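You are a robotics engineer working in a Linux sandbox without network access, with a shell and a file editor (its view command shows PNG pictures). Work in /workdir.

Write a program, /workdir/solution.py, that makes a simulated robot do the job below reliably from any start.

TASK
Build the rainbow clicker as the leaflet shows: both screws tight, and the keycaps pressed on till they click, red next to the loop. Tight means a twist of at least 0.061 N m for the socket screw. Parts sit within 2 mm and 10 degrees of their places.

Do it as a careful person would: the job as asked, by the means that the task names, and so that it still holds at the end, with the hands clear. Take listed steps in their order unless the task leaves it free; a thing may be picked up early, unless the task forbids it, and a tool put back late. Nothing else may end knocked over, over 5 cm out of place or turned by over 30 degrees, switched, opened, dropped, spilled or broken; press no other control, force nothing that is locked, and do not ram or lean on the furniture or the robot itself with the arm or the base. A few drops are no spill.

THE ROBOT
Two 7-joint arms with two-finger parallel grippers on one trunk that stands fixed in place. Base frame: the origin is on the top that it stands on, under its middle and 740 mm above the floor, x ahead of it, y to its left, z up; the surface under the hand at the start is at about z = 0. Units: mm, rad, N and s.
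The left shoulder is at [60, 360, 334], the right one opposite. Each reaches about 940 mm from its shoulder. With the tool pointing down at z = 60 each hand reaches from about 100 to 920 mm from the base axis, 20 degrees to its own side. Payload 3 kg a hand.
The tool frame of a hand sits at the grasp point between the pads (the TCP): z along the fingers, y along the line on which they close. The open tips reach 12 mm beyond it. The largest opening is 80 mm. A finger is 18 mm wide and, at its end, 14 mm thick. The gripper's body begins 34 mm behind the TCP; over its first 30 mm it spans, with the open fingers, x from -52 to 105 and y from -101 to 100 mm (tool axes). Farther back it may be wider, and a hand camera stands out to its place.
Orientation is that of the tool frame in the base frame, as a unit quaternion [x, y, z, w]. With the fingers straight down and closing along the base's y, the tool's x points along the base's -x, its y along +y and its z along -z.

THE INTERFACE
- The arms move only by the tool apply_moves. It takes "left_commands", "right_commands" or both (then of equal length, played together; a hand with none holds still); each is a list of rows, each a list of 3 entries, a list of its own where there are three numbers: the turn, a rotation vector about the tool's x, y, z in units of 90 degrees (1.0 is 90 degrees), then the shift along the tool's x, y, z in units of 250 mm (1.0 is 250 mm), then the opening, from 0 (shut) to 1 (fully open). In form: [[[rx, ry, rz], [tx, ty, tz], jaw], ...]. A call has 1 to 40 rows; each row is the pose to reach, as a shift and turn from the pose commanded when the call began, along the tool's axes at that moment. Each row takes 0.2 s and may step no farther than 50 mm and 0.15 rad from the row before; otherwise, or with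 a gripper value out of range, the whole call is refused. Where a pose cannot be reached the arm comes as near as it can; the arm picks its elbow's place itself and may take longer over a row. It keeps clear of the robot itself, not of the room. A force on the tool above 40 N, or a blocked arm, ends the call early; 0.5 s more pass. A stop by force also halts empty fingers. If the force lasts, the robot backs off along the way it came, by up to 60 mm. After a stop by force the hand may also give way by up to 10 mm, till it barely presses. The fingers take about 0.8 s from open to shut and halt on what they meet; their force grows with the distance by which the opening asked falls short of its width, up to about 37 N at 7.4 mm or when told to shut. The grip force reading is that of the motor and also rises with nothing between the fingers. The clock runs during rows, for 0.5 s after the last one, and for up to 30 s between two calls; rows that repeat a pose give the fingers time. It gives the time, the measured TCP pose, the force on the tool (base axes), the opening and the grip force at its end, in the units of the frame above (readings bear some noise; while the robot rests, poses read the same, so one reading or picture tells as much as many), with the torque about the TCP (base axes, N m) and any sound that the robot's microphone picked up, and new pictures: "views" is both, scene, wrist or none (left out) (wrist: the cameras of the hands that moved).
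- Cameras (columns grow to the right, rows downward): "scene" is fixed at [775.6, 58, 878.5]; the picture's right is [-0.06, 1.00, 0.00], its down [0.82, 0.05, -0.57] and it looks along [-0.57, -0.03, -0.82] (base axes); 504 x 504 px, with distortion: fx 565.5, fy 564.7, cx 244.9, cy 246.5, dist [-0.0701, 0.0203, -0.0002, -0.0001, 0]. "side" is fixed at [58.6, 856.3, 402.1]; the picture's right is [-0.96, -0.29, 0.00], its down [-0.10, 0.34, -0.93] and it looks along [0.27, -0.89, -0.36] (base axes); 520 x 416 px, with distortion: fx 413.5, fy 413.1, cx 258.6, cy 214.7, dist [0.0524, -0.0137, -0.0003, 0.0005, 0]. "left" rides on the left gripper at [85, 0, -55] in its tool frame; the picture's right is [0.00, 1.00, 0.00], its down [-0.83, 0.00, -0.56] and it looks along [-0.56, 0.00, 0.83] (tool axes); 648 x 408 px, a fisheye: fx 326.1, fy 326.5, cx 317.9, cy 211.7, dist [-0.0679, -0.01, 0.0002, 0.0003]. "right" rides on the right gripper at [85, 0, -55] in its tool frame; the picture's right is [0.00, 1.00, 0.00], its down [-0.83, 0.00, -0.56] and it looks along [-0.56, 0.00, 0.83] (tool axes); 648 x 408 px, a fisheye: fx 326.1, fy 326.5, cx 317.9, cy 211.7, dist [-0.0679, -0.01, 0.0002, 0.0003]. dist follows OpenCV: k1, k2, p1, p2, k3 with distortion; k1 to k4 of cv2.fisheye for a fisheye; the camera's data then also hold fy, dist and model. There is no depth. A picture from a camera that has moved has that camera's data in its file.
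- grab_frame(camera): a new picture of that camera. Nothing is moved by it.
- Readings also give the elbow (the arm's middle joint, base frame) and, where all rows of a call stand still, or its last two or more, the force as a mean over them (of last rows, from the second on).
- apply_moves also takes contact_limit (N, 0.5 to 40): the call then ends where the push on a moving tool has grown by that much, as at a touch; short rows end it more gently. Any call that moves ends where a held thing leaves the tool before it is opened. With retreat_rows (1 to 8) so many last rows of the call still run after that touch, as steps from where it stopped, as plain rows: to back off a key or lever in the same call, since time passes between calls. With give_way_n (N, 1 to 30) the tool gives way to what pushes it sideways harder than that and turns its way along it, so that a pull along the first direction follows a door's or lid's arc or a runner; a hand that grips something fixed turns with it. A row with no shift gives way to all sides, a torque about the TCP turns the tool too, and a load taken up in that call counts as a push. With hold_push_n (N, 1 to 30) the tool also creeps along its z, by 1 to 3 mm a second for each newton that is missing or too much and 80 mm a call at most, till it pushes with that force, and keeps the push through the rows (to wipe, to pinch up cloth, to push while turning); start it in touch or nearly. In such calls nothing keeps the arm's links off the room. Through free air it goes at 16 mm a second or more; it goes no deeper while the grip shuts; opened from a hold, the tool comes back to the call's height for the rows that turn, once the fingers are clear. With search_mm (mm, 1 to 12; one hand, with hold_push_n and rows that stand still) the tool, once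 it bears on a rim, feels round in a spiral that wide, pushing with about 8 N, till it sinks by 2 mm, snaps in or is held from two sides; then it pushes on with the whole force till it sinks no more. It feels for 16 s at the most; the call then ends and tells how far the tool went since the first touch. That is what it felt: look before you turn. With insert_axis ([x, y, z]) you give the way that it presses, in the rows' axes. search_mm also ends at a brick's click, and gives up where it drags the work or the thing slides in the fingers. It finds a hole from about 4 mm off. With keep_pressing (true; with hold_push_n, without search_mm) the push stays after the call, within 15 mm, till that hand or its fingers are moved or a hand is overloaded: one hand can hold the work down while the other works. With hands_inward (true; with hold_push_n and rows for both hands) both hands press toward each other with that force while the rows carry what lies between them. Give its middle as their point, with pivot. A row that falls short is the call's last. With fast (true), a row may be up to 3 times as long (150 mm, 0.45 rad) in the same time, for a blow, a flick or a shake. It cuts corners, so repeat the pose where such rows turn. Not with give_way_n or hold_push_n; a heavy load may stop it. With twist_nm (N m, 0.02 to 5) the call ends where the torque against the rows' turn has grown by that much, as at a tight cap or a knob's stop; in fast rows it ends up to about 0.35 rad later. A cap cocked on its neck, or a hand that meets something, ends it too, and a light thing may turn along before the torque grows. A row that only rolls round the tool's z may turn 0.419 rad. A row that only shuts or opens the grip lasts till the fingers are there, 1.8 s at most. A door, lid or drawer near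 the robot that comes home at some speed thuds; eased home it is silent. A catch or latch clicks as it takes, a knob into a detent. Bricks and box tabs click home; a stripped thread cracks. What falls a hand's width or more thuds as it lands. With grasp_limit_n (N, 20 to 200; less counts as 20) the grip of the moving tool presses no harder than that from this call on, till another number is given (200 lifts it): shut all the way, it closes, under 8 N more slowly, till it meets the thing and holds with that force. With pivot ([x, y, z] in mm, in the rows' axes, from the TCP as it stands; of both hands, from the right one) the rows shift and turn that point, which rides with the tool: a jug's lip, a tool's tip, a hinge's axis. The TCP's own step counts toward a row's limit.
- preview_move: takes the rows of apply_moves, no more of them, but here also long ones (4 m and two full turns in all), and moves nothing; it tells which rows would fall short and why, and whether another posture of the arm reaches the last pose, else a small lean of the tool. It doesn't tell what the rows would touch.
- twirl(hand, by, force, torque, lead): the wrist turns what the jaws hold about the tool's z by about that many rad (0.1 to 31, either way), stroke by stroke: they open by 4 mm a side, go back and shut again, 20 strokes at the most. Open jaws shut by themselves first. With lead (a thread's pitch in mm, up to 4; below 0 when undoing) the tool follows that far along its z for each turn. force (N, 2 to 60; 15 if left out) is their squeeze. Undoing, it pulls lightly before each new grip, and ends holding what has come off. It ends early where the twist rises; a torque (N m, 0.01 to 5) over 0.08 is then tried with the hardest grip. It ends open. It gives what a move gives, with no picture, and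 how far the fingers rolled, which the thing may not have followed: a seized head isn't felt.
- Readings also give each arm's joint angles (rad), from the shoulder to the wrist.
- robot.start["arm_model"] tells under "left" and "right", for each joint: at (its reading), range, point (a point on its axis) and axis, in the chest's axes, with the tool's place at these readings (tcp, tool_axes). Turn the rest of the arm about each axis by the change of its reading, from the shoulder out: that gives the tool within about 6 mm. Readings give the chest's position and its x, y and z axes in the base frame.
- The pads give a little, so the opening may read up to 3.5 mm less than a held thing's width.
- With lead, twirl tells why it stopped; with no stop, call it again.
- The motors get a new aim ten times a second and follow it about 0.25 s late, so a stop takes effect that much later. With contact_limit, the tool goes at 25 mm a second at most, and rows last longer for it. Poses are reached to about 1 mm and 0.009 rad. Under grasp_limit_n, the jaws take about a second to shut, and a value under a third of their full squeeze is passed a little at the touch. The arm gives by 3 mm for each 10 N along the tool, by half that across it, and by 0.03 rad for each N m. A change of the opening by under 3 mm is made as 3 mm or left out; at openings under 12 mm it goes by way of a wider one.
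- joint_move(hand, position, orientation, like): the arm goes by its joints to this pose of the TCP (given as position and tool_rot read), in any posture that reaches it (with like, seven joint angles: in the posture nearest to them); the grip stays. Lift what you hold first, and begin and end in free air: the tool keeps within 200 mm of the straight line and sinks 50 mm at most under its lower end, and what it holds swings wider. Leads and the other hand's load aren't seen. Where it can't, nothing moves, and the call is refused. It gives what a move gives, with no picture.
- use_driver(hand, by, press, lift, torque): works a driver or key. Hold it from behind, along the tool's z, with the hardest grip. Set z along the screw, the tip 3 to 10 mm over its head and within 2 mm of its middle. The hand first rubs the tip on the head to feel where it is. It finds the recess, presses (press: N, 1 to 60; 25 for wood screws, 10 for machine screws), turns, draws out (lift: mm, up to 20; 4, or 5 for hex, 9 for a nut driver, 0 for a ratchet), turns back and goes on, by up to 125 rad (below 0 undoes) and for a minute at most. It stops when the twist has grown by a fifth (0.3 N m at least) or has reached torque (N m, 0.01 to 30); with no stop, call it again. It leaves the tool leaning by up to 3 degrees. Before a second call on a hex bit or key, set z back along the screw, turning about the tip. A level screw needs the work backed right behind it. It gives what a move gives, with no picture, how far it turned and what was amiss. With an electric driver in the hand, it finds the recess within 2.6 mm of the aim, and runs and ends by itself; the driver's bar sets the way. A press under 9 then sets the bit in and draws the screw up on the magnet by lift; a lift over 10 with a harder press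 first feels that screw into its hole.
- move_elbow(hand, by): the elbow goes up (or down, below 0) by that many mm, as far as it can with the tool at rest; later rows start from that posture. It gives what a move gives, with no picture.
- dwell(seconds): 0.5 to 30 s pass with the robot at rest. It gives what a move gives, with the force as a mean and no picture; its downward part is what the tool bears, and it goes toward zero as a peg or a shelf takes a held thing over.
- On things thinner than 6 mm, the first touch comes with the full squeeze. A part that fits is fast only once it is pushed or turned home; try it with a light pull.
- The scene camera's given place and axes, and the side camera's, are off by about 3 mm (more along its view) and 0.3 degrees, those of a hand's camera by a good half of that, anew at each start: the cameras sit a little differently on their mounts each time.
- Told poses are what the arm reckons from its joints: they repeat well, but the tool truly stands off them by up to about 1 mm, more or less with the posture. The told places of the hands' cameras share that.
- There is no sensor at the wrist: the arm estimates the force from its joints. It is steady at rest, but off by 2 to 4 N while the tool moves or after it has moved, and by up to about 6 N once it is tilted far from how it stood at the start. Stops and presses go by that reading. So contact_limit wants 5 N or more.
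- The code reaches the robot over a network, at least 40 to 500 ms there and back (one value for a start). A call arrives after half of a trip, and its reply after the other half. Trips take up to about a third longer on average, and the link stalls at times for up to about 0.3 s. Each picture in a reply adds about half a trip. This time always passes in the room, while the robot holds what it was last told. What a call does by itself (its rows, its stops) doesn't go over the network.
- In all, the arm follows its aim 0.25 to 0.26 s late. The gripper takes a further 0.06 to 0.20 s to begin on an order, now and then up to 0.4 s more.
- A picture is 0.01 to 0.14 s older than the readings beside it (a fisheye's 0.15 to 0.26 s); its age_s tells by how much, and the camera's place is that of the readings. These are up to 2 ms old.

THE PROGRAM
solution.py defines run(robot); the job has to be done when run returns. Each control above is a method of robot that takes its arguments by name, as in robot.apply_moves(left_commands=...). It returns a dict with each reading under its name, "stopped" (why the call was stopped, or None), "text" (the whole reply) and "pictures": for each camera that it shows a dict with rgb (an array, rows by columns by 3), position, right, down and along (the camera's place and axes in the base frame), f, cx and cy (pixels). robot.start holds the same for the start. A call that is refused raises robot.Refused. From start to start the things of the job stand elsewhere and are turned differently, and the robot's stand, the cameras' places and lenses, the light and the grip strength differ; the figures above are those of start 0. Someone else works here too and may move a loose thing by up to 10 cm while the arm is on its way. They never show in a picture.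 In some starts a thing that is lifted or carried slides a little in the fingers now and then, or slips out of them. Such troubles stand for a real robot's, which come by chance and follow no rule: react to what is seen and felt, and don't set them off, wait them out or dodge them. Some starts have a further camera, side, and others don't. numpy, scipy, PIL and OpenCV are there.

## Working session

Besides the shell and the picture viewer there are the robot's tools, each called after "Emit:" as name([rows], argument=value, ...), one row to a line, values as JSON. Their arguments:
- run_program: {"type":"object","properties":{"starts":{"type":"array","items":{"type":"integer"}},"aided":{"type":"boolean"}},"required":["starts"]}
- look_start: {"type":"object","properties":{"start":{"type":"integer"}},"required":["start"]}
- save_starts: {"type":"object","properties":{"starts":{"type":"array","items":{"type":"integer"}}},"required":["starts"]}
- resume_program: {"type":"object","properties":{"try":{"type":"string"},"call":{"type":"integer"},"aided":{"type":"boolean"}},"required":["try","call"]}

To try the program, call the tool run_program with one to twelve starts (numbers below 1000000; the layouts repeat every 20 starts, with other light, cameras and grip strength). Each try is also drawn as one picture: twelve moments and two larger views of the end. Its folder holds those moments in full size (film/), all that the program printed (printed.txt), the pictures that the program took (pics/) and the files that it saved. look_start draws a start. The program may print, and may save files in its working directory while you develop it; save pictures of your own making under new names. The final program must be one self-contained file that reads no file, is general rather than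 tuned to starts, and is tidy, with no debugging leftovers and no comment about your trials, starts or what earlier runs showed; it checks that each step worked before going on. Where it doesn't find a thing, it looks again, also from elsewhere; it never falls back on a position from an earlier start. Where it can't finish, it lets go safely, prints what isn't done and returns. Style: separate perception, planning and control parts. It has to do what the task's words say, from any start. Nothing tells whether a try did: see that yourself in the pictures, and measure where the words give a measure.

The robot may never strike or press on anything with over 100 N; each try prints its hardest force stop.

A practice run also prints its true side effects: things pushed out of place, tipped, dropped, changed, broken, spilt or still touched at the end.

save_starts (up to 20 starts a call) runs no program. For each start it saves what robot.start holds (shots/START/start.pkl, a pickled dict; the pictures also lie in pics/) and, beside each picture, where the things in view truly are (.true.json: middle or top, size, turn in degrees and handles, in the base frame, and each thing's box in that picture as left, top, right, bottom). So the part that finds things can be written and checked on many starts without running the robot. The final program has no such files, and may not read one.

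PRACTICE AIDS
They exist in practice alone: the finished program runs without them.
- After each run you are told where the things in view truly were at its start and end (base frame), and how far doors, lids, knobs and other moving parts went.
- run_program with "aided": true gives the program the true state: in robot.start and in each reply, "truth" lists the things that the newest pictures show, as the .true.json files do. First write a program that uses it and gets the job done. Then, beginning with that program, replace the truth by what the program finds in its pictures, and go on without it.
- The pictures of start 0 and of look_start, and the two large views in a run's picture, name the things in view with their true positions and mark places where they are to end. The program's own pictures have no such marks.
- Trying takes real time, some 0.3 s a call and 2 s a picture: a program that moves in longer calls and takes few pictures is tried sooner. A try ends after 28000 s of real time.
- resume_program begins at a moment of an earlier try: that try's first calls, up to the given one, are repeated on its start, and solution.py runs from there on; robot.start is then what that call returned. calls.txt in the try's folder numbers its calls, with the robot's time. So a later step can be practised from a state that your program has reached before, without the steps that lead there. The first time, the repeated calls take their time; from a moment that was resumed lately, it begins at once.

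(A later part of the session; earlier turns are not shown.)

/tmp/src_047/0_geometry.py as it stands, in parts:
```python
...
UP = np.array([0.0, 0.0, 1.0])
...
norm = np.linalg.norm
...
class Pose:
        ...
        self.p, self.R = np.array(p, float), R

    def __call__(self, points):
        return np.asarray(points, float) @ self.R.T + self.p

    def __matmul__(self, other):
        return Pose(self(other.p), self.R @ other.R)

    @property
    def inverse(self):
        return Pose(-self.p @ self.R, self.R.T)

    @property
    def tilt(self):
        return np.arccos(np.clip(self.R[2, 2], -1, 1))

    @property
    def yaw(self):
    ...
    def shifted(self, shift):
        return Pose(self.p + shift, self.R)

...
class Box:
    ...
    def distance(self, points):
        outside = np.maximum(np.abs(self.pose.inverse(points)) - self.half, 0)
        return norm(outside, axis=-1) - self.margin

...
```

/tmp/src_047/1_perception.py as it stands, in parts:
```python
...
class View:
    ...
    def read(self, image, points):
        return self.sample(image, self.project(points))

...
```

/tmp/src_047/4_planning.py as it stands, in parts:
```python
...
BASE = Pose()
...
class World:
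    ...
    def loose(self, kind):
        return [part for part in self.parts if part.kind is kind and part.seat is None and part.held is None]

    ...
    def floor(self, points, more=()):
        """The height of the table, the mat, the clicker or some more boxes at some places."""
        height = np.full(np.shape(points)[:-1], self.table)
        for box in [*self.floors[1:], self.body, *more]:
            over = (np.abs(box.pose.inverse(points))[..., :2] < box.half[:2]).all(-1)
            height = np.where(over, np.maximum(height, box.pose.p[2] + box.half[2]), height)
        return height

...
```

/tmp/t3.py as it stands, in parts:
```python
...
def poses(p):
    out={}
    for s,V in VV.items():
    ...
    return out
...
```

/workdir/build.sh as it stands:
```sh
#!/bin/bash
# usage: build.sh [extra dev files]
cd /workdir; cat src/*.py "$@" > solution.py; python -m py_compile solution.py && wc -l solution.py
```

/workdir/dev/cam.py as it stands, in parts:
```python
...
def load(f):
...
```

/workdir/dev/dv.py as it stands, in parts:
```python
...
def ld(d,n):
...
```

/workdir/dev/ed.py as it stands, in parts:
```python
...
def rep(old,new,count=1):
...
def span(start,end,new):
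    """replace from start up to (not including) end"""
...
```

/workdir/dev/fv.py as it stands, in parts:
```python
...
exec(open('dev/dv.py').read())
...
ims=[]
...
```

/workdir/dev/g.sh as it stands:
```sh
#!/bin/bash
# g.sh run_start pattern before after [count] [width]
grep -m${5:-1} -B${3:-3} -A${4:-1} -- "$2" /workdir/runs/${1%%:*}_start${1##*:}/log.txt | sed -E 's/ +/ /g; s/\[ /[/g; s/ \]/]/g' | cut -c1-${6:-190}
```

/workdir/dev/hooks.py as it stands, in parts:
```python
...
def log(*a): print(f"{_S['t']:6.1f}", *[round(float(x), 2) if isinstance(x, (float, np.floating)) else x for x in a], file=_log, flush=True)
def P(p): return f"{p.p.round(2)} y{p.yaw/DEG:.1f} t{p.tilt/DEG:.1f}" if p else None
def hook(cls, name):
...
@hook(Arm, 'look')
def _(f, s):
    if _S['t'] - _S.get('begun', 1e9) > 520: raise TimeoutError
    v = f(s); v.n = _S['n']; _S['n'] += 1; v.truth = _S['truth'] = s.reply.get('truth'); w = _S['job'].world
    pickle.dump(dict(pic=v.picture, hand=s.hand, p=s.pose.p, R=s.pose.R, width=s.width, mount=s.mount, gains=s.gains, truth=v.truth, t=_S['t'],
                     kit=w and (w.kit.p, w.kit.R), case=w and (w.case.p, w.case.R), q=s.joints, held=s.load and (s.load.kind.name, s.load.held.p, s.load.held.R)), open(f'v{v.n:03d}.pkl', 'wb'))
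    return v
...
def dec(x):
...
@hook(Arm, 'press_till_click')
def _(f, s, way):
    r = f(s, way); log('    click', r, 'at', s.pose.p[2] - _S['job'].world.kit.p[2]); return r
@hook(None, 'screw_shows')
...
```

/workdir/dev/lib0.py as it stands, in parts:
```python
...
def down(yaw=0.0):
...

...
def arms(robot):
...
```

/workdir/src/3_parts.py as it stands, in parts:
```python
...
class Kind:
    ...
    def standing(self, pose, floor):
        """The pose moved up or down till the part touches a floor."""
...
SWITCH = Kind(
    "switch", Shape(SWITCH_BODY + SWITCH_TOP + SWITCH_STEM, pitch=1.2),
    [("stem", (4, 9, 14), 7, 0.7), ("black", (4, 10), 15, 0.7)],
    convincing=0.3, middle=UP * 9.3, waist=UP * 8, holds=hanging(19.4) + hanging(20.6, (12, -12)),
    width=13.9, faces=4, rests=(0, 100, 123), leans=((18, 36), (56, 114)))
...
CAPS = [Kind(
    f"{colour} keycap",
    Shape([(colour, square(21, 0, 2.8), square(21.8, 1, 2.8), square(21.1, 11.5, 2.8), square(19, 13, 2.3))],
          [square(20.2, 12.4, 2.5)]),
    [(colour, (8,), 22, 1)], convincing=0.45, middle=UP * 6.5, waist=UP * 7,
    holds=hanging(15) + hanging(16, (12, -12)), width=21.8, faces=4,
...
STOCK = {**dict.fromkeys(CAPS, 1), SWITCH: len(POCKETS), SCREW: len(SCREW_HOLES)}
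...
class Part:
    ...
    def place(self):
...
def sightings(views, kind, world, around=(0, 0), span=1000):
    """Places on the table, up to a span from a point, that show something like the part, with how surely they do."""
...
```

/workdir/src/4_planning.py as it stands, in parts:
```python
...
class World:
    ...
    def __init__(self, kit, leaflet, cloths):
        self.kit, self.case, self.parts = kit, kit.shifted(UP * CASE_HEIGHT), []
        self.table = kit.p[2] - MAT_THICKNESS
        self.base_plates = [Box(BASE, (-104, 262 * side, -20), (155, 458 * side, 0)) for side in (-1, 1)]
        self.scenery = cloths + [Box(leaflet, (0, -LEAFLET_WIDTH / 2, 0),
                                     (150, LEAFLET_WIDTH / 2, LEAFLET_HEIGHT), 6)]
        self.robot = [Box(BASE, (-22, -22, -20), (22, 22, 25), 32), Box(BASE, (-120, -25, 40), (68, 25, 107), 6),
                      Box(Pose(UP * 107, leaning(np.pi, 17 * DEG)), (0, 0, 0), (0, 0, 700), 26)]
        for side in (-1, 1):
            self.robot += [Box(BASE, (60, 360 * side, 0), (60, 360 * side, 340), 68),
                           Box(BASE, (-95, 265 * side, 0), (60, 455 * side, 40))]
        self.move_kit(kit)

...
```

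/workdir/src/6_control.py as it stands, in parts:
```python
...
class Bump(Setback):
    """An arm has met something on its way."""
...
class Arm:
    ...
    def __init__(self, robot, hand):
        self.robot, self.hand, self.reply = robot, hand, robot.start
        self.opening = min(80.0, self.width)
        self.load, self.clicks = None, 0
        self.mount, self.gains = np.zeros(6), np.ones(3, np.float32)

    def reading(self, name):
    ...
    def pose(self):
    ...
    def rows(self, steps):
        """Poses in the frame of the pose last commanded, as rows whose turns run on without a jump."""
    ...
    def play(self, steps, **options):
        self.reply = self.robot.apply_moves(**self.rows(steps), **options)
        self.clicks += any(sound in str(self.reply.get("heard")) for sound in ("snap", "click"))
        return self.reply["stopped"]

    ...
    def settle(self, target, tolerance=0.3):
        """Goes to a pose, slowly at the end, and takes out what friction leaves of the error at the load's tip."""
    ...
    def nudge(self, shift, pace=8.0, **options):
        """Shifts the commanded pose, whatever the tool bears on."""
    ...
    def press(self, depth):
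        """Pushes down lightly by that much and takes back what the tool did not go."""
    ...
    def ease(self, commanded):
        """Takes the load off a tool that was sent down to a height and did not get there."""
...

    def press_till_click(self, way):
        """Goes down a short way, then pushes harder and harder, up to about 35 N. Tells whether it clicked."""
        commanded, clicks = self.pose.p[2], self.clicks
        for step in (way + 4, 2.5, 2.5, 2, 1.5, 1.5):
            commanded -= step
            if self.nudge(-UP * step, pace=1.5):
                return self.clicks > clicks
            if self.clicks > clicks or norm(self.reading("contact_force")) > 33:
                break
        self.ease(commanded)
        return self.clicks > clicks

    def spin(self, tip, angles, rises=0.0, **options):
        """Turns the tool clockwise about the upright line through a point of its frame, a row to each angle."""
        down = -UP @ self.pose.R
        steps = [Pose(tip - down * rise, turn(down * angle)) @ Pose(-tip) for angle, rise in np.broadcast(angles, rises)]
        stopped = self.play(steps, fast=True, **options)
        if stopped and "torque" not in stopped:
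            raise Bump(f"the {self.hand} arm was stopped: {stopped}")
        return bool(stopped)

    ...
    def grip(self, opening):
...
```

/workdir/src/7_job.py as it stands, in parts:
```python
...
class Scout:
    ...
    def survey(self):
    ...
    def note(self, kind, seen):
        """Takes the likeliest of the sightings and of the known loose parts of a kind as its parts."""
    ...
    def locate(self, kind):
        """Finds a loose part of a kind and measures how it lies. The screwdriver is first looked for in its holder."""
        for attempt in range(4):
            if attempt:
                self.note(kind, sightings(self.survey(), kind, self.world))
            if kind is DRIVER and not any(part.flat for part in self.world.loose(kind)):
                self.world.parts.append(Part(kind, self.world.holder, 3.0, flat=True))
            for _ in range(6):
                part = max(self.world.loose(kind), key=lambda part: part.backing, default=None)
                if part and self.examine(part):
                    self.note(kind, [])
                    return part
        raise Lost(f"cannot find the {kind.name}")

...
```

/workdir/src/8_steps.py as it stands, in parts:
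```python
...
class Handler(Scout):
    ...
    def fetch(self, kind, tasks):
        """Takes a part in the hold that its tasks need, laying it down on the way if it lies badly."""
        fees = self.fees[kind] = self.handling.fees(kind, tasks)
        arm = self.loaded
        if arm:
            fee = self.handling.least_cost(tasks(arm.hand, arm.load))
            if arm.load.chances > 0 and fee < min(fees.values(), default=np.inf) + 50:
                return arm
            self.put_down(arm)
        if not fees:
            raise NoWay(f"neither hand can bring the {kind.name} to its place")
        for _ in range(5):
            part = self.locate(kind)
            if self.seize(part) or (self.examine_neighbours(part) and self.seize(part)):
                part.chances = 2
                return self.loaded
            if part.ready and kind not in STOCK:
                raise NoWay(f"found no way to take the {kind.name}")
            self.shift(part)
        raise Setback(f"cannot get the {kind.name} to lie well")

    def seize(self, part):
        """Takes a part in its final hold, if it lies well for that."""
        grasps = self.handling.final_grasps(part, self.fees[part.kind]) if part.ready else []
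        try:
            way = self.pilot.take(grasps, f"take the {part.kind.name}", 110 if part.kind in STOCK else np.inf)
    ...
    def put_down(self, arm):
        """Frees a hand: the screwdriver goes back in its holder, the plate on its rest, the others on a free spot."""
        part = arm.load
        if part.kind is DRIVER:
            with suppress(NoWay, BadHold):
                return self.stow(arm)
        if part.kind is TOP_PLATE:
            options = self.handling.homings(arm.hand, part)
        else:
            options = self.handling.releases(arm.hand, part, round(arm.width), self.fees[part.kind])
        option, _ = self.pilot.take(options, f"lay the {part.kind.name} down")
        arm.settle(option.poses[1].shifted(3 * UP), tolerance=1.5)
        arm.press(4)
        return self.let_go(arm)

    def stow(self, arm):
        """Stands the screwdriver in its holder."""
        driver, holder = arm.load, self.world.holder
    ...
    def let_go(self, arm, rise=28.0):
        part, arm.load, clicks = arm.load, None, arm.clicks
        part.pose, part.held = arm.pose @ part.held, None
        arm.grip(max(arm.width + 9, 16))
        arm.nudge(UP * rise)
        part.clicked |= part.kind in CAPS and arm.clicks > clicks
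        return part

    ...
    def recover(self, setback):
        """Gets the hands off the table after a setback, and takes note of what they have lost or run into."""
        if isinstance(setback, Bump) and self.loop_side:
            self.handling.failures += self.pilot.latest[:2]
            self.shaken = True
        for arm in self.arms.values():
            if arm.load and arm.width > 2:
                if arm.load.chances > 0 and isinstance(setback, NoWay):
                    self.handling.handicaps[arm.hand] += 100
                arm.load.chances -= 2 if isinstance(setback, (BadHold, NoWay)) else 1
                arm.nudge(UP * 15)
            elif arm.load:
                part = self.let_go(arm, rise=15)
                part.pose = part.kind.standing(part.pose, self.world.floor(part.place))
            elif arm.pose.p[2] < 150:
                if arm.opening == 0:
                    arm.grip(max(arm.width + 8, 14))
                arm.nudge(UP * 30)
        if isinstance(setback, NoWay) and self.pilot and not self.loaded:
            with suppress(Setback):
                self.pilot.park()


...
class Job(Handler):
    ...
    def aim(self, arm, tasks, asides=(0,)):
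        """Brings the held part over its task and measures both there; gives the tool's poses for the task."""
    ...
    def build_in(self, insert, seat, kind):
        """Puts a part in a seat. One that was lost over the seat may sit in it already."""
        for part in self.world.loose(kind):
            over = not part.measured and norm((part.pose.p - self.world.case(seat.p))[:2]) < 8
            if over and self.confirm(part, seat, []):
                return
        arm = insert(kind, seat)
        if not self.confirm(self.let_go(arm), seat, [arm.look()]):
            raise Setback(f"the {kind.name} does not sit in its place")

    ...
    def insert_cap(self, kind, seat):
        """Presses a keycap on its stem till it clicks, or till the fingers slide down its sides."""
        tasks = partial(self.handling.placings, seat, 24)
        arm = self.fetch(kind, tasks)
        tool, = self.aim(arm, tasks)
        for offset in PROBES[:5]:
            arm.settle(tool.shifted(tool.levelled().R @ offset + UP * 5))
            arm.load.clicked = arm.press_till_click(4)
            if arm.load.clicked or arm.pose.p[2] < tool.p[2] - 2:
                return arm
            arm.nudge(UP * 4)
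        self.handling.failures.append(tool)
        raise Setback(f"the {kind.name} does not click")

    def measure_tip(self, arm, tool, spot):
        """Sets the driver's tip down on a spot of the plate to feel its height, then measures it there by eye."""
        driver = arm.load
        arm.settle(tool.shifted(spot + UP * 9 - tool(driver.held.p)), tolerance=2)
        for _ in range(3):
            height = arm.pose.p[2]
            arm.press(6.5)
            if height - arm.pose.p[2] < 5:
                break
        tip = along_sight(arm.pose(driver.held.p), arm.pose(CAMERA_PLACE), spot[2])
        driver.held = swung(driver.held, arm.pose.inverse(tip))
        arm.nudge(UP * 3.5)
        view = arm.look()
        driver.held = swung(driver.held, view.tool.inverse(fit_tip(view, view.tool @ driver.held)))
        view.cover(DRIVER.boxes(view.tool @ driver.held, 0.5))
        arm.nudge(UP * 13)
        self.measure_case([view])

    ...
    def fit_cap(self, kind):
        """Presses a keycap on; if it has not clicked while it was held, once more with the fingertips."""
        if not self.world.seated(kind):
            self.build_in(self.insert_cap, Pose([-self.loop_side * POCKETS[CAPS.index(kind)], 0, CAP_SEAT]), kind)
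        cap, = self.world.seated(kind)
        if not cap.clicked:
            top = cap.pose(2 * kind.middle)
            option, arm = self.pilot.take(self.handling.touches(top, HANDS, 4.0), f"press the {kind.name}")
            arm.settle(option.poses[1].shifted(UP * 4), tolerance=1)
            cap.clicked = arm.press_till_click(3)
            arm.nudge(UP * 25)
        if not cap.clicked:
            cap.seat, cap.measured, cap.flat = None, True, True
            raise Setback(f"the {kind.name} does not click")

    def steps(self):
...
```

```bash
cd /workdir; python dev/sm.py 048 | sed 's/found no way/NW/g; s/+++++*/+*/g' | cut -c1-500; grep -h -A2 "SEARCH" runs/048_start{78,65,52}/log.txt | grep "SEARCH\|click\|HEARD\|STOP" | sed -E 's/ +/ /g' | cut -c1-260 | head -50
```

```text
start52 |0|1@111|2|3g|4|5[NW to get at switch v48]+++g|6|7@576|8|9|10@724[case is not where it was v86]|11|12|13@900|14
start65 |0|1@107|2g|3|4|5|6gg|7@623|8|9[orange keycap is no longer where it was v76]|10@887|11|12g|13@1078g|14
start67 |0|1@99[held thing left tool v20]gg|2gg|3gg|4[left arm was stopped: stopped (left hand): held thing left tool v66]g|5|6[cannot find switch v147]GIVEUP|7@1315[held thing left tool v198][cannot find case v201][neither hand can bring top plate to its place v201]+++GIVEUP|8[case is not where it was v209][cannot find case v212]+*GIVEUP
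start78 |0|1@119|2|3|4[switch is no longer where it was v35]|5g|6g|7@593|8|9g|10@818|11g|12g|13@1166g|14
 704.9 SEARCH [0 0 0] 7.1s [-0.81 -2.27 1.49] [1. 1.5 2.6] stopped in row 2 (right hand): it sank and bears again, or is held from two sides; the commanded pose is now the measured one | right joints allow a turn about the tool's z of: [3.142, -4.014] the righ
 708.2 HEARD right None snap [ 2.5 -3.3 20.4] 21.6
 709.3 click True at 42.05
 810.4 SEARCH [1.6 0. 0. ] 10.2s [0.99 0.33 0.99] [ 0.8 -0.9 0.4] stopped in row 2 (left hand): it sank and bears again, or is held from two sides; the commanded pose is now the measured one | left joints allow a turn about the tool's z of: [3.142, -2.269] the
 812.7 HEARD left None snap [ 1.7 2.6 16.4] 21.6
 813.5 click True at 40.85
 881.5 SEARCH [0 2 0] 11.2s [1.28 0.62 1.49] [ 1. -3.3 1. ] stopped in row 2 (left hand): it sank and bears again, or is held from two sides; the commanded pose is now the measured one | left joints allow a turn about the tool's z of: [4.189, -2.967] the left 
 885.9 HEARD left None snap [ 0. -3.5 12.2] 20.9
 887.0 click True at 41.55
1007.7 SEARCH [-1.6 -1.6 0. ] 10.4s [-1.52 0.33 1.19] [ 0.9 -3.9 2.4] stopped in row 2 (left hand): it sank and bears again, or is held from two sides; the commanded pose is now the measured one | left joints allow a turn about the tool's z of: [1.047, -5.934]
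1011.0 HEARD left None snap [ 1.2 3.2 22.6] 21.2
1012.1 click True at 40.85
1159.2 SEARCH [ 0. -1.3 0. ] 17.3s [-0.57 -1.14 -0.3 ] [ 3.4 -2.5 8.7] None | left joints allow a turn about the tool's z of: [0.0, -2.269] the left tool went since the first touch: [0.2, 1.0, -2.9]
1161.5 HEARD left None snap [ 3.2 -0.3 17.8] 21.6
1162.5 click True at 40.65
1295.7 SEARCH [-2.6 0. 0. ] 17.3s [-1.29 0.6 -0.61] [-4.3 3.4 8.4] None | left joints allow a turn about the tool's z of: [0.0, -2.094] the left tool went since the first touch: [0.7, -0.4, -3.1]
1296.9 HEARD left None snap [-5. 6.2 16. ] 21.2
1297.8 click True at 40.35
 748.0 SEARCH [0 0 0] 14.7s [-2. -1.85 -0.21] [ 4.3 -1.9 2.5] stopped in row 2 (right hand): it sank and bears again, or is held from two sides; the commanded pose is now the measured one | right joints allow a turn about the tool's z of: [2.793, -4.014] the r
 877.8 SEARCH [1.6 0. 0. ] 12.0s [0.15 2.14 0.59] [ 1.2 -0.8 2.7] stopped in row 2 (right hand): it sank and bears again, or is held from two sides; the commanded pose is now the measured one | right joints allow a turn about the tool's z of: [3.142, -4.014] t
 882.4 HEARD right None snap [-2. -5.1 23.7] 21.2
 883.7 click True at 41.77
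 932.4 SEARCH [0 2 0] 17.3s [2.06 0.65 0.39] [ -1. -10.5 11.9] None | right joints allow a turn about the tool's z of: [6.283, -0.873] the right tool went since the first touch: [1.0, 1.9, -2.5]
 933.7 HEARD right None snap [ -2.5 -13.3 18.7] 21.4
 934.6 click True at 39.97
 985.3 SEARCH [-1.6 -1.6 0. ] 11.4s [-1.66 -1.9 0.59] [-1.1 -1. 2.3] stopped in row 2 (right hand): it sank and bears again, or is held from two sides; the commanded pose is now the measured one | right joints allow a turn about the tool's z of: [6.283, -0.873
 987.7 HEARD right None snap [-3. -3.3 14.3] 21.2
 988.8 click True at 41.27
1074.0 SEARCH [ 0. -1.3 0. ] 3.0s [-0.06 -0.62 -0.71] [ 2.8 -1. 2.5] stopped in row 2 (right hand): it sank and bears again, or is held from two sides; the commanded pose is now the measured one | right joints allow a turn about the tool's z of: [3.316, -4.014
1173.1 SEARCH [-2.6 0. 0. ] 10.4s [-0.16 3.55 1.89] [ 2. -0.1 3.3] stopped in row 2 (left hand): it sank and bears again, or is held from two sides; the commanded pose is now the measured one | left joints allow a turn about the tool's z of: [3.84, -3.491] the
1176.6 HEARD left None snap [ 3.4 2.4 19.3] 21.2
1177.8 click True at 40.97
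 652.8 SEARCH [0 0 0] 3.3s [-0.83 -0.27 -0.4 ] [-0.8 0.2 1.4] stopped in row 2 (right hand): it sank and bears again, or is held from two sides; the commanded pose is now the measured one | right joints allow a turn about the tool's z of: [2.967, -4.014] the r
 715.7 SEARCH [1.6 0. 0. ] 11.9s [3.96 0.98 1.1 ] [-2.8 1.6 0.7] stopped in row 2 (right hand): it sank and bears again, or is held from two sides; the commanded pose is now the measured one | right joints allow a turn about the tool's z of: [2.967, -4.014] th
 719.8 HEARD right None snap [-3. -2.6 18.3] 21.4
 721.0 click True at 41.2
 794.0 SEARCH [0 2 0] 3.9s [-0.88 -0.34 -0.31] [-0.2 -1.7 2.3] stopped in row 2 (right hand): it sank and bears again, or is held from two sides; the commanded pose is now the measured one | right joints allow a turn about the tool's z of: [0.524, -4.014] the 
 842.1 SEARCH [-1.6 -1.6 0. ] 17.2s [-0.53 0.73 -0.3 ] [-6.5 2.5 8.3] None | right joints allow a turn about the tool's z of: [2.443, -4.014] the right tool went since the first touch: [2.1, -1.3, -3.0]
 843.3 HEARD right None snap [-7.7 1. 14.7] 21.4
 844.0 click True at 41.0
 897.2 SEARCH [ 0. -1.3 0. ] 7.4s [ 0.48 -0.45 -0. ] [-1.8 -0.4 1.7] stopped in row 2 (left hand): it sank and bears again, or is held from two sides; the commanded pose is now the measured one | left joints allow a turn about the tool's z of: [4.014, -2.269] 
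 956.2 SEARCH [-2.6 0. 0. ] 17.2s [ 0.44 -2.22 0.1 ] [-0.8 2.1 8. ] None | left joints allow a turn about the tool's z of: [0.873, -6.283] the left tool went since the first touch: [-2.3, -2.6, -2.9]
 957.3 HEARD left None snap [-3.7 6.6 28.3] 21.4
 958.1 click True at 40.3
```

```bash
cd /workdir && cat runs/0{28,30,37,39,47,48}_start*/log.txt | grep -o "HEARD [a-z]* None [a-z, ]*" | awk '{$2="";print}' | sort | uniq -c; grep -m1 " kit " runs/048_start67/log.txt | sed -E 's/ +/ /g' | cut -c1-500; dev/g.sh 048:67 "STEP 6" 0 200 1 150 | grep " fit \|SETB" | head -20;  dev/g.sh 048:67 "STEP 7" 0 22 1 170 | grep -v "preview"
```

```text
    239 HEARD  None snap
      2 HEARD  None thud
      3 HEARD  None thud, thud
 98.8 kit [249.65 34.34 2.25] y-94.5 t0.0 top[339. 27.]0.00 red[ 290. -170.]0.89 ora[ 238. -244.]0.85 yel[ 302. -126.]0.89 gre[ 180. -144.]0.85 blu[ 284. -246.]0.85 pur[ 244. -166.]0.88 swi[240. 242.]0.65 swi[184. 220.]0.55 swi[456. 66.]0.41 swi[288. 384.]0.41 swi[452. 28.]0.39 swi[248. 372.]0.36 swi[130. 440.]0.30 swi[ 148. -434.]0.27 scr[352. 212.]0.92 scr[420. 250.]0.87 scr[156. 450.]0.56 scr[158. 262.]0.51
 806.5 fit switch [89, 90] [62.65 273.7 -5.75] y29.3 t0.0 s0.13 True TRUE [192.3 -173.7 18.5] y86.0 t0
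 836.4 fit switch [93, 94] [150.51 -442.68 -5.75] y88.3 t0.0 s0.07 True TRUE [96.5 438.7 18.5] y175.0 t0
 896.6 fit switch [107, 108] [71.55 -265.36 1.96] y-70.2 t42.5 s0.12 False TRUE [178.3 267. 13.2] y175.0 t0
 903.3 fit switch [109, 110] [79.07 -266.51 6.7] y-68.3 t58.3 s0.26 False TRUE [174.2 267.3 10.4] y175.0 t0
 907.8 fit switch [109, 110, 111] [80.27 -271.49 2.46] y-144.3 t61.4 s0.24 False TRUE [173.4 272.2 15.1] y175.0 t0
 912.6 fit switch [109, 110, 111, 112] [70.43 -266.1 -1.23] y-69.3 t48.5 s0.18 False TRUE [180.4 267.9 17.1] y175.0 t0
1007.0 fit switch [129, 130] [150.81 -274.9 6.05] y-101.7 t123.0 s0.08 True TRUE [94.6 263.3 21.] y175.0 t0
1065.9 fit switch [141, 142] [70.23 -442.68 -5.75] y26.1 t0.0 s0.06 True TRUE [176.8 438.7 18.5] y175.0 t0
1083.2 fit switch [143, 144] [62.63 273.6 -5.75] y26.9 t0.0 s0.16 True TRUE [192.4 -173.6 18.5] y86.0 t0
1096.3 SETBACK cannot find the switch v147
1213.7 fit switch [174, 175] [66.14 -274.8 1.5] y61.1 t12.1 s0.13 False TRUE [180.5 268.9 11.4] y175.0 t0
1264.3 fit switch [186, 187] [62.55 273.02 -5.75] y37.0 t0.0 s0.16 True TRUE [192.4 -173. 18.5] y86.0 t0
1287.0 fit switch [189, 190] [77.98 -271.58 -0.52] y-69.6 t58.6 s0.26 False TRUE [175.4 272.2 17.7] y175.0 t0
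1292.8 fit switch [189, 190, 191] [73.94 -268.92 0.33] y-95.0 t51.0 s0.10 False TRUE [177.4 270.7 15.8] y175.0 t0
1300.1 fit switch [192, 193] [82.45 -266.52 3.03] y37.4 t100.0 s0.23 True TRUE [171.8 268.1 20.6] y175.0 t0
1306.0 fit switch [192, 193, 194] [82.96 -266.69 3.03] y38.8 t100.0 s0.02 True TRUE [171.2 268.4 20.6] y175.0 t0
1339.3 SETBACK the right arm was stopped: stopped in row 6 (right hand): the held thing left the tool; the commanded pose is now the measured one v198
1357.3 SETBACK cannot find the case v201
1367.1 SETBACK neither hand can bring the top plate to its place v201
1371.0 SETBACK neither hand can bring the top plate to its place v201
1315.3 STEP 7 build_in top plate real 1305
1319.2 take see the top plate right c2 [384.16 -17.64 51.88] y180.0 t150.0 [-1.5 -0.8 2.2 2.1 1. 1.3 0.] cpu0.1
1328.0 take see the top plate right c3 [339.34 7.36 69.25] y90.0 t180.0 [-0.2 0.6 1. 2.4 -1. 0.6 -3.1] cpu0.2
1330.7 take take the top plate right c0 [339.48 27.44 23.75] y85.5 t180.0 [-0. 0.7 0.9 2.4 -1. 0.6 -3.] cpu0.0
1331.5 pick v198 d [-0.11 -0.14 -0.] [-0. 0. -0.] ag0.73 es0.96 TRUE [0.3 0.2 -0.2] y-94.0 t0
1336.3 grip 37.4 [0.7 -0.1 0.7] 24.2
1339.3 STOP right the held thing left the tool None [0.1 -0.6 -0.2] 25.3
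1339.3 SETBACK the right arm was stopped: stopped in row 6 (right hand): the held thing left the tool; the commanded pose is now the measured one v198
1357.3 fit_case v201 None None
1357.3 SETBACK cannot find the case v201
1367.1 SETBACK neither hand can bring the top plate to its place v201
1371.0 SETBACK neither hand can bring the top plate to its place v201
1371.0 SETBACK neither hand can bring the top plate to its place v201
1371.0 SETBACK neither hand can bring the top plate to its place v201
1371.0 GIVEUP NoWay('neither hand can bring the top plate to its place')
1371.0 STEP 8 fit_cap red keycap real 1361
1377.0 take see the red keycap right c0 [312.41 -131.18 47.88] y-120.0 t150.0 [0.2 0.4 0.5 2.5 -0.4 0.9 0.1] cpu0.1
1381.9 take see the red keycap right c26 [284.92 -125. 68.55] y-0.0 t165.0 [0.1 0.1 0.7 2.8 0.3 0.4 -2.6] cpu0.3
1382.8 fit red keycap [202, 203] [290.21 -170.39 2.25] y6.8 t0.0 s0.88 True TRUE [-0.2 0.4 -0.7] y-85.0 t0
1382.8 SETBACK found no way to take the red keycap v203
1386.5 take see the yellow keycap right c1 [302. -92.45 58.2] y-90.0 t165.0 [0.5 0.2 0.3 2.7 -0.5 0.5 -0.3] cpu0.3
1391.5 take see the yellow keycap right c5 [341.82 -97.03 65.25] y150.0 t180.0 [0.3 0.2 0.4 2.7 -0.3 0.2 1.5] cpu0.2
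1392.3 fit yellow keycap [204, 205] [302.89 -125.41 2.25] y87.4 t0.0 s0.89 True TRUE [0.1 0.4 -0.7] y-91.0 t0
```

```bash
cd /workdir && dev/g.sh 048:67 "STEP 1 " 0 400 1 140 | sed '/STEP 6/q' | grep " fit \|SETB\|STEP\|lay the\|get at\|take the\|HEARD" | sed 's/ cpu.*//; s/\[[-0-9. ]*\]$//' | awk '/fit/{l=$0;next} {if(l)print l; l=""; print}' | cut -c1-125; python dev/fv.py 048 2 1.0 67:198 67:199 67:200 67:201
```

```text
 98.8 STEP 1 build_in switch real 97
 118.3 fit switch [18, 19] [241.02 242.64 2.25] y19.7 t0.0 s0.57 True TRUE [-0. 0.4 -0.5] y-72.0 t0
 128.8 take take the switch right c0 [241.02 242.64 21.65] y-160.3 t180.0 
 141.4 SETBACK the right arm was stopped: stopped in row 8 (right hand): the held thing left the tool; the commanded pose is 
 181.2 fit switch [26, 27] [186.53 218.97 6.05] y-21.1 t123.0 s0.58 True TRUE [-0.3 0.2 -1.] y-111.0 t123
 181.2 SETBACK found no way to take the switch v27
 203.9 fit screw [28, 29, 30] [141.09 261.49 -3.49] y4.2 t80.0 s0.04 True TRUE [199.7 -53.1 7.] y-92.0 t80
 203.9 SETBACK found no way to take the switch v30
 218.3 take get at the switch right c241 [183.62 220.1 6.8] y-21.1 t180.0 
 237.5 take lay the switch down right c153 [395.16 -77.98 16.97] y-30.0 t165.0 
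 252.0 fit switch [32, 33] [398.45 -80.31 11.03] y-31.1 t100.0 s0.78 True TRUE [0.4 0.6 -0.4] y-121.0 t100
 252.0 SETBACK found no way to take the switch v33
 259.9 take get at the switch right c148 [391.16 -75.92 17.68] y148.9 t151.0 
 278.5 take lay the switch down right c59 [390. -67.1 17.99] y-90.0 t136.0 
 290.3 fit switch [35, 36] [390.19 -69.01 2.25] y-0.2 t0.0 s0.82 True TRUE [-0.2 0. -0.5] y-1.0 t0
 292.4 take take the switch right c0 [390.19 -69.01 21.65] y-0.2 t180.0 
 316.9 STEP 2 build_in switch real 307
 329.3 fit switch [40, 41] [453.67 67.15 6.05] y164.9 t123.0 s0.50 True TRUE [-0.2 -0.1 -1.] y-15.0 t123
 329.3 SETBACK found no way to take the switch v41
 335.3 fit switch [42, 43] [449.24 30.51 6.05] y135.5 t123.0 s0.68 True TRUE [0.2 -0. -1.] y46.0 t123
 335.3 SETBACK found no way to take the switch v43
 345.2 take get at the switch right c260 [459.48 65.58 9.72] y-15.1 t150.0 
 366.2 take lay the switch down right c163 [388.21 -71.89 23.5] y-60.0 t136.0 
 380.2 fit switch [45, 46] [384.17 -65.84 11.03] y120.0 t100.0 s0.63 True TRUE [0.3 -0.2 -0.4] y-59.0 t100
 380.2 SETBACK found no way to take the switch v46
 385.1 take get at the switch right c148 [388.42 -73.21 17.68] y-60.0 t151.0 
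 401.0 take lay the switch down right c58 [390. -66.94 17.99] y-90.0 t136.0 
 413.1 fit switch [48, 49] [389.97 -68.25 2.25] y92.6 t0.0 s0.73 True TRUE [0. 0.2 -0.5] y95.0 t0
 415.3 take take the switch right c0 [389.97 -68.25 21.65] y2.6 t180.0 
 437.0 STEP 3 build_in switch real 433
 450.3 SETBACK found no way to take the switch v54
 457.7 take get at the switch right c263 [453.28 26.45 9.72] y-29.5 t150.0 
 478.1 take lay the switch down right c165 [387.77 -71.14 23.5] y-60.0 t136.0 
 492.0 fit switch [56, 57] [383.53 -65.44 11.03] y127.1 t100.0 s0.62 True TRUE [-0.1 -0.3 -0.4] y38.0 t100
 492.0 SETBACK found no way to take the switch v57
 496.2 take get at the switch right c164 [388.52 -72.31 17.68] y-67.9 t151.0 
 511.7 take lay the switch down right c58 [390. -66.81 17.99] y-90.0 t136.0 
 524.1 fit switch [59, 60] [387.92 -71.02 2.25] y92.0 t0.0 s0.74 True TRUE [0.1 0. -0.5] y4.0 t0
 526.4 take take the switch right c0 [387.92 -71.02 21.65] y2.0 t180.0 
 545.9 STEP 4 build_in switch real 555
 559.1 fit switch [64, 65] [287.8 384.72 -5.75] y42.7 t0.0 s0.68 True TRUE [0.2 0.3 -0.5] y133.0 t0
 574.9 take take the switch left c3 [287.8 384.72 13.65] y-137.3 t180.0 
 586.3 SETBACK the left arm was stopped: stopped (left hand): the held thing left the tool; the commanded pose is now the mea
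 636.6 fit switch [72, 73] [180.45 139.75 3.03] y-13.9 t100.0 s0.57 True TRUE [0.4 0.1 -0.4] y76.0 t100
 636.6 SETBACK found no way to take the switch v73
 658.1 take get at the switch right c147 [170.55 142.2 9.58] y-13.9 t132.0 
 673.5 take lay the switch down right c39 [378.83 -128.37 17.93] y60.0 t151.0 
 693.6 fit switch [75, 76] [377.43 -131.56 2.25] y64.4 t0.0 s0.73 True TRUE [-0.4 0.6 -0.5] y155.0 t0
 702.1 take take the switch right c0 [377.43 -131.56 21.65] y64.4 t180.0 
 720.6 STEP 5 build_in switch real 765
 742.3 fit switch [82, 83] [310.36 323.44 -5.75] y14.4 t0.0 s0.69 True TRUE [-0.4 0.6 -0.5] y-167.0 t0
 757.8 take take the switch left c7 [310.36 323.44 13.65] y104.4 t180.0 
 793.6 STEP 6 build_in switch real 830
```

View /workdir/pics/a.png

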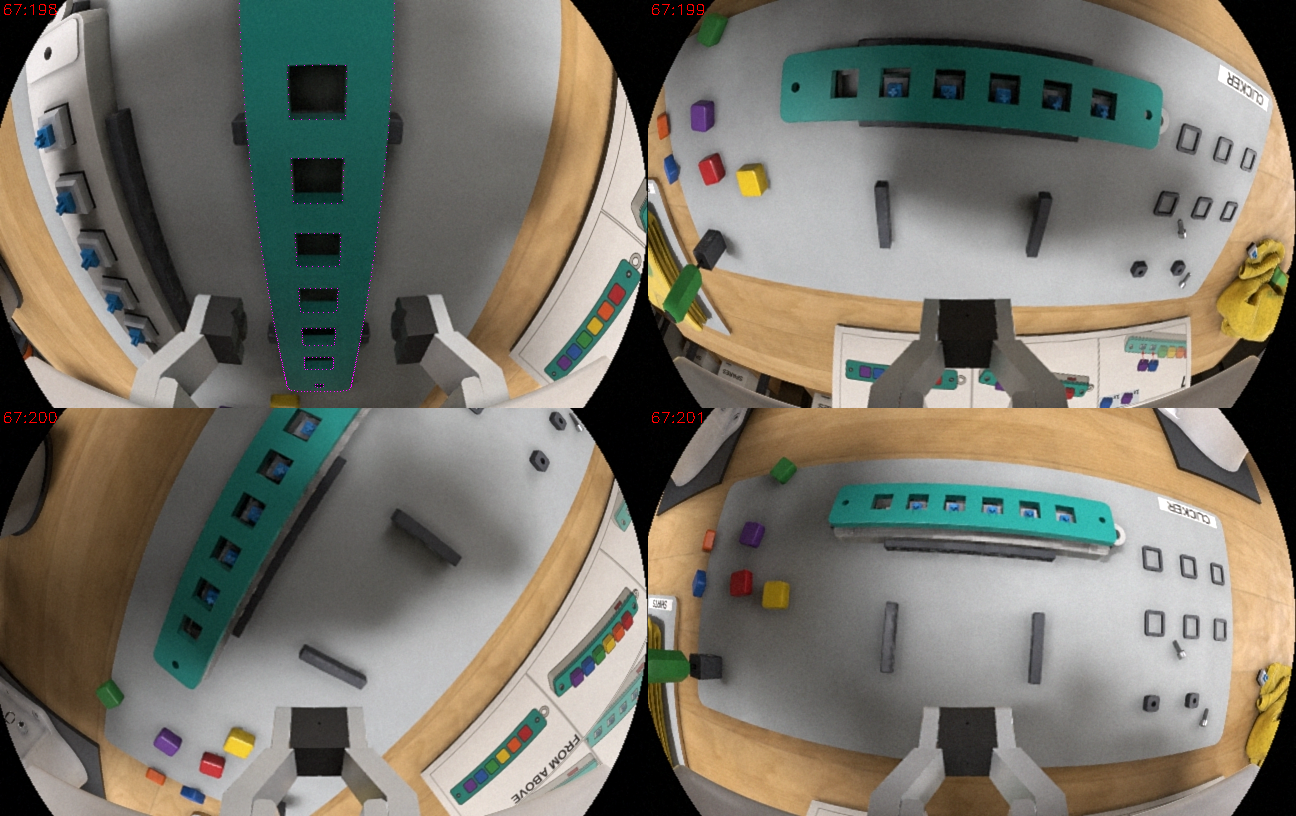

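```bash
cd /workdir && sed -n '/^def find_leaflet/,$p' src/2_scene.py; cat shots/*/pics/*.true.json 2>/dev/null | grep -o '"name": "[^"]*"' | sort | uniq -c | sort -rn | head -30
```

```text
def find_leaflet(views, kit):
    """The frame at the middle of the leaflet's foot, with z up along the sheet."""
    def border(inset):
        side = LEAFLET_WIDTH / 2 - inset
        return np.vstack([lattice([0], np.linspace(-200, 200, 21), [inset]),
                          lattice([0], [-side, side], np.linspace(10, 130, 7))])

    def contrast(trial):
        axes = np.array([leaning(yaw, LEAFLET_LEAN) for yaw in trial[:, 2]])
        places = np.c_[trial[:, :2], np.full(len(trial), kit.p[2] - MAT_THICKNESS)]
        outer, inner = (consensus(views, "wood", border(s * gap) @ axes.transpose(0, 2, 1) + places[:, None])
                        for s in (-1, 1))
        return ((outer[0] - inner[0]) * (outer[1] > 0) * (inner[1] > 0)).mean(1)

    best = np.r_[kit([0, 270, 0])[:2], 0]
    for gap, counts, steps in ((10, (10, 10, 5), (10, 20, 0.07)), (4, (4, 6, 4), (3, 4, 0.015))):
        trials = best + lattice(*[np.arange(-n, n + 1) * step for n, step in zip(counts, steps)])
        best = trials[contrast(trials).argmax()]
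    return Pose([*best[:2], kit.p[2] - MAT_THICKNESS], leaning(best[2], LEAFLET_LEAN))


def find_cloths(views, kit):
    """Boxes round the cloths beside the mat, and round the boards that they lie on."""
    table = kit.p[2] - MAT_THICKNESS
    xs, ys = np.arange(0, 700, 8.0), np.arange(-750, 750, 8.0)
    ground = lattice(xs, ys, [table])

    def patches(paint, heights, allowed=True):
        votes = [consensus(views, paint, ground + UP * height) for height in heights]
        filled = np.any([(sure > 0.7) & (count >= 2) for sure, count in votes], 0) & allowed
        return cv2.morphologyEx(np.uint8(filled.reshape(len(xs), len(ys)).T), cv2.MORPH_OPEN, np.ones((3, 3)))

    boxes = []
    for contour in cv2.findContours(patches("yellow", (20, 30)), cv2.RETR_EXTERNAL, cv2.CHAIN_APPROX_SIMPLE)[0]:
        if cv2.contourArea(contour) > 40:
            centre, size, angle = cv2.minAreaRect(np.float32(contour * 8 + [xs[0], ys[0]]))
            frame, half = Pose([*centre, table], leaning(angle * DEG)), np.array([*size, 0]) / 2
            boxes.append(Box(frame, -half, half + UP * 58, 3))
            near = (boxes[-1].distance(ground) < 55) & (Box(kit, *MAT).distance(ground) > 16)
            board = frame.inverse(ground[patches("plain", [MAT_THICKNESS], near).T.ravel() > 0])
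            if len(board) > 30:
                boxes.append(Box(frame, np.minimum(board.min(0), -half), np.maximum(board.max(0), half) + UP * 5, 4))
    return boxes


   1440 "name": "keycap"
   1440 "name": "key switch"
    480 "name": "socket screw"
    240 "name": "top plate"
    128 "name": "hex screwdriver"
     96 "name": "clicker leaflet"
      8 "name": "yellow t-shirt"
      8 "name": "folded yellow t-shirt"
```

```bash
cd /workdir && python - <<'EOF'
import sys; sys.path.insert(0,'dev')
from ed import *
# clicks as a flag
rep('''        self.load, self.clicks = None, 0
''','''        self.load = None
        self.clicked = False  # whether a keycap was heard to click since this was last reset
''')
rep('''        self.clicks += any(sound''','''        self.clicked |= any(sound''')
span('    def press_till_click(self, way):','    def spin(','''    def feel_round(self):
        """Bears down lightly and circles till the load sinks off the rim that it stands on."""
        self.play([BASE] * 2, hold_push_n=8, search_mm=2.5, insert_axis=(-UP @ self.pose.R).tolist())

    def press_till_click(self):
        """Pushes down harder and harder, up to about 35 N."""
        commanded = self.pose.p[2]
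        for step in (3, 2, 2, 2, 1.5, 1.5, 1.5, 1.5):
            if self.clicked or norm(self.reading("contact_force")) > 32:
                break
            commanded -= step
            if self.nudge(-UP * step, pace=1.5):
                return
        self.ease(commanded)

''')
rep('''        part, arm.load, clicks = arm.load, None, arm.clicks
''','''        part, arm.load = arm.load, None
''')
rep('''        part.clicked |= part.kind in CAPS and arm.clicks > clicks
''','''        part.clicked, arm.clicked = arm.clicked and part.kind in CAPS, False
''')
span('''        """Presses a keycap on its stem till it clicks, or''','    def measure_tip(','''        """Sets a keycap on its stem, feeling for that if the cap stands high, and presses it down."""
        tasks = partial(self.handling.placings, seat, 24)
        arm = self.fetch(kind, tasks)
        tool, = self.aim(arm, tasks)
        arm.settle(tool.shifted(UP * 5))
        arm.press(5.5)
        if arm.pose.p[2] > tool.p[2] + 1.6 and not arm.clicked:
            arm.feel_round()
        arm.press_till_click()
        return arm

''')
rep('''            cap.clicked = arm.press_till_click(3)
            arm.nudge(UP * 25)
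''','''            arm.press(4)
            arm.press_till_click()
            arm.nudge(UP * 25)
            cap.clicked, arm.clicked = arm.clicked, False
''')
# drops
span('''        if isinstance(setback, Bump) and self.loop_side:''','''        if isinstance(setback, NoWay) and self.pilot''','''        arm = self.loaded
        if arm:
            arm.grip(0.0)
        if arm and arm.width < 2:
            part = self.let_go(arm, rise=15)
            part.pose = part.kind.standing(part.pose, self.world.floor(part.place))
            return
        if isinstance(setback, Bump) and self.loop_side:
            self.handling.failures += self.pilot.latest[:2]
            self.shaken = True
        if arm:
            if arm.load.chances > 0 and isinstance(setback, NoWay):
                self.handling.handicaps[arm.hand] += 100
            arm.load.chances -= 2 if isinstance(setback, (BadHold, NoWay)) else 1
            arm.nudge(UP * 15)
            return
        for arm in self.arms.values():
            if arm.pose.p[2] < 150:
                if arm.opening == 0:
                    arm.grip(max(arm.width + 8, 14))
                arm.nudge(UP * 30)
''')
rep('''isinstance(setback, NoWay) and self.pilot and not self.loaded:''','''isinstance(setback, NoWay) and self.pilot:''')
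rep('''        """Puts a part in a seat. One that was lost over the seat may sit in it already."""
        for part in self.world.loose(kind):''','''        """Puts a part in a seat. A small one that was lost over the seat may sit in it already."""
        for part in self.world.loose(kind) if kind in STOCK else ():''')
# cloths
rep('''        self.scenery = cloths + [Box''','''        self.cloths = cloths
        self.scenery = cloths + [Box''')
rep('''    @property
    def surface(self):''','''    def trim_cloths(self):
        """Takes the cloths to be smaller than they look, so that a part at a hem can be seen and taken."""
        for box in self.cloths:
            box.half = np.maximum(box.half - [30, 30, 0], 0)

    @property
    def surface(self):''')
rep('''            if attempt:
                self.note(kind, sightings(self.survey()''','''            if attempt > 1:
                self.world.trim_cloths()
            if attempt:
                self.note(kind, sightings(self.survey()''')
EOF
sed -n '/^class Box/,/def moved/p' src/0_geometry.py
python - <<'EOF'
s=open('/workdir/dev/hooks.py').read()
s=s.replace('''def _(f, s, way):
    r = f(s, way); log('    click', r, 'at', s.pose.p[2] - _S['job'].world.kit.p[2]); return r''','''def _(f, s):
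    f(s); log('    click', s.clicked, 'at', s.pose.p[2] - _S['job'].world.kit.p[2])
@hook(Arm, 'feel_round')
def _(f, s):
    p = s.pose.p; f(s); log('    feel_round', s.pose.p - p, s.reading('contact_force'))''').replace("> 520:","> 900:")
open('/workdir/dev/hooks.py','w').write(s)
EOF
cd /workdir; python - <<'EOF'
exec(open('dev/off.py').read())
d='runs/048_start67';w=dec(pickle.load(open(d+'/s6.pkl','rb'))['world']);w.cloths=w.scenery[:-1]
S=[n for n in range(90,147) if ld(d,n).camera.p[2]>340];print(S)
V=[ld(d,n) for n in S[:8]]
for k in range(3):
    print([round(float(b.distance(np.array([391,373,3.])))) for b in w.cloths],[(p[:2],round(float(b),2)) for p,b in sightings(V,SWITCH,w)[:5]]);w.trim_cloths()
EOF
```

```text
class Box:
    """A box between two corners in a frame, with room of `margin` kept all round it."""

    def __init__(self, frame, low, high, margin=0.0):
        self.pose = frame @ Pose(np.add(low, high) / 2)
        self.half = np.abs(np.subtract(high, low)) / 2
        self.margin = margin

    def moved(self, frame):
[99, 100, 101, 102, 103, 104, 105, 106, 115, 116, 117, 118, 119, 120, 121, 122, 131, 132, 133, 134, 135, 136, 137, 138]
[1, 704, 679] [(array([ 100., -272.]), 0.33), (array([  78., -270.]), 0.33), (array([150., 436.]), 0.31), (array([126., 442.]), 0.31), (array([ 98., 440.]), 0.3)]
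[31, 734, 709] [(array([392., 372.]), 0.37), (array([ 100., -272.]), 0.33), (array([  78., -270.]), 0.33), (array([150., 436.]), 0.31), (array([126., 442.]), 0.31)]
[67, 764, 739] [(array([392., 372.]), 0.37), (array([ 100., -272.]), 0.33), (array([  78., -270.]), 0.33), (array([150., 436.]), 0.31), (array([ 510., -346.]), 0.31)]
```

```bash
cd /workdir && cat > dev/chaos.py <<'EOF'
# practice only: lets parts fall on the way
_C = dict(rng=None, left=None, done={})
CHAOS = {'top plate': (1, 1), 'screwdriver': (0.7, 1), 'switch': (0.15, 1), 'screw': (0.25, 1), 'cap': (0.15, 1)}
@hook(Handler, 'pick')
def _(f, s, part, option, arm):
    if _C['rng'] is None: _C['rng'] = np.random.default_rng(int(abs(part.place.sum()) * 1000))
    k = part.kind.name if part.kind.name in CHAOS else 'cap'; p, most = CHAOS[k]
    _C['left'] = int(_C['rng'].integers(4, {'top plate': 9, 'screwdriver': 22}.get(k, 14))) if _C['done'].get(k, 0) < most and _C['rng'].random() < p else None
    _C['k'] = k
    return f(s, part, option, arm)
@hook(Arm, 'run')
def _(f, s, poses, **k):
    if not s.load or _C['left'] is None or 'contact_limit' in k: return f(s, poses, **k)
    n = _C['left']
    if n > len(poses): _C['left'] -= len(poses); return f(s, poses, **k)
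    _C['left'] = None; _C['done'][_C['k']] = _C['done'].get(_C['k'], 0) + 1
    o = s.pose.inverse; steps = [o @ p for p in poses[:n + 1]]; rows = s.rows(steps + steps[-1:] * 3)
    for r in rows[f'{s.hand}_commands'][max(0, n - 2):]: r[2] = min(1, (s.width + 8) / 80)
    s.reply = s.robot.apply_moves(**rows); _S['t'] = s.reply['time_s']
    log('CHAOS', s.load.kind.name, P(s.pose), s.reply.get('heard'))
    raise Bump('CHAOS')
EOF
./build.sh dev/hooks.py dev/chaos.py
```

```text
2841 solution.py
```

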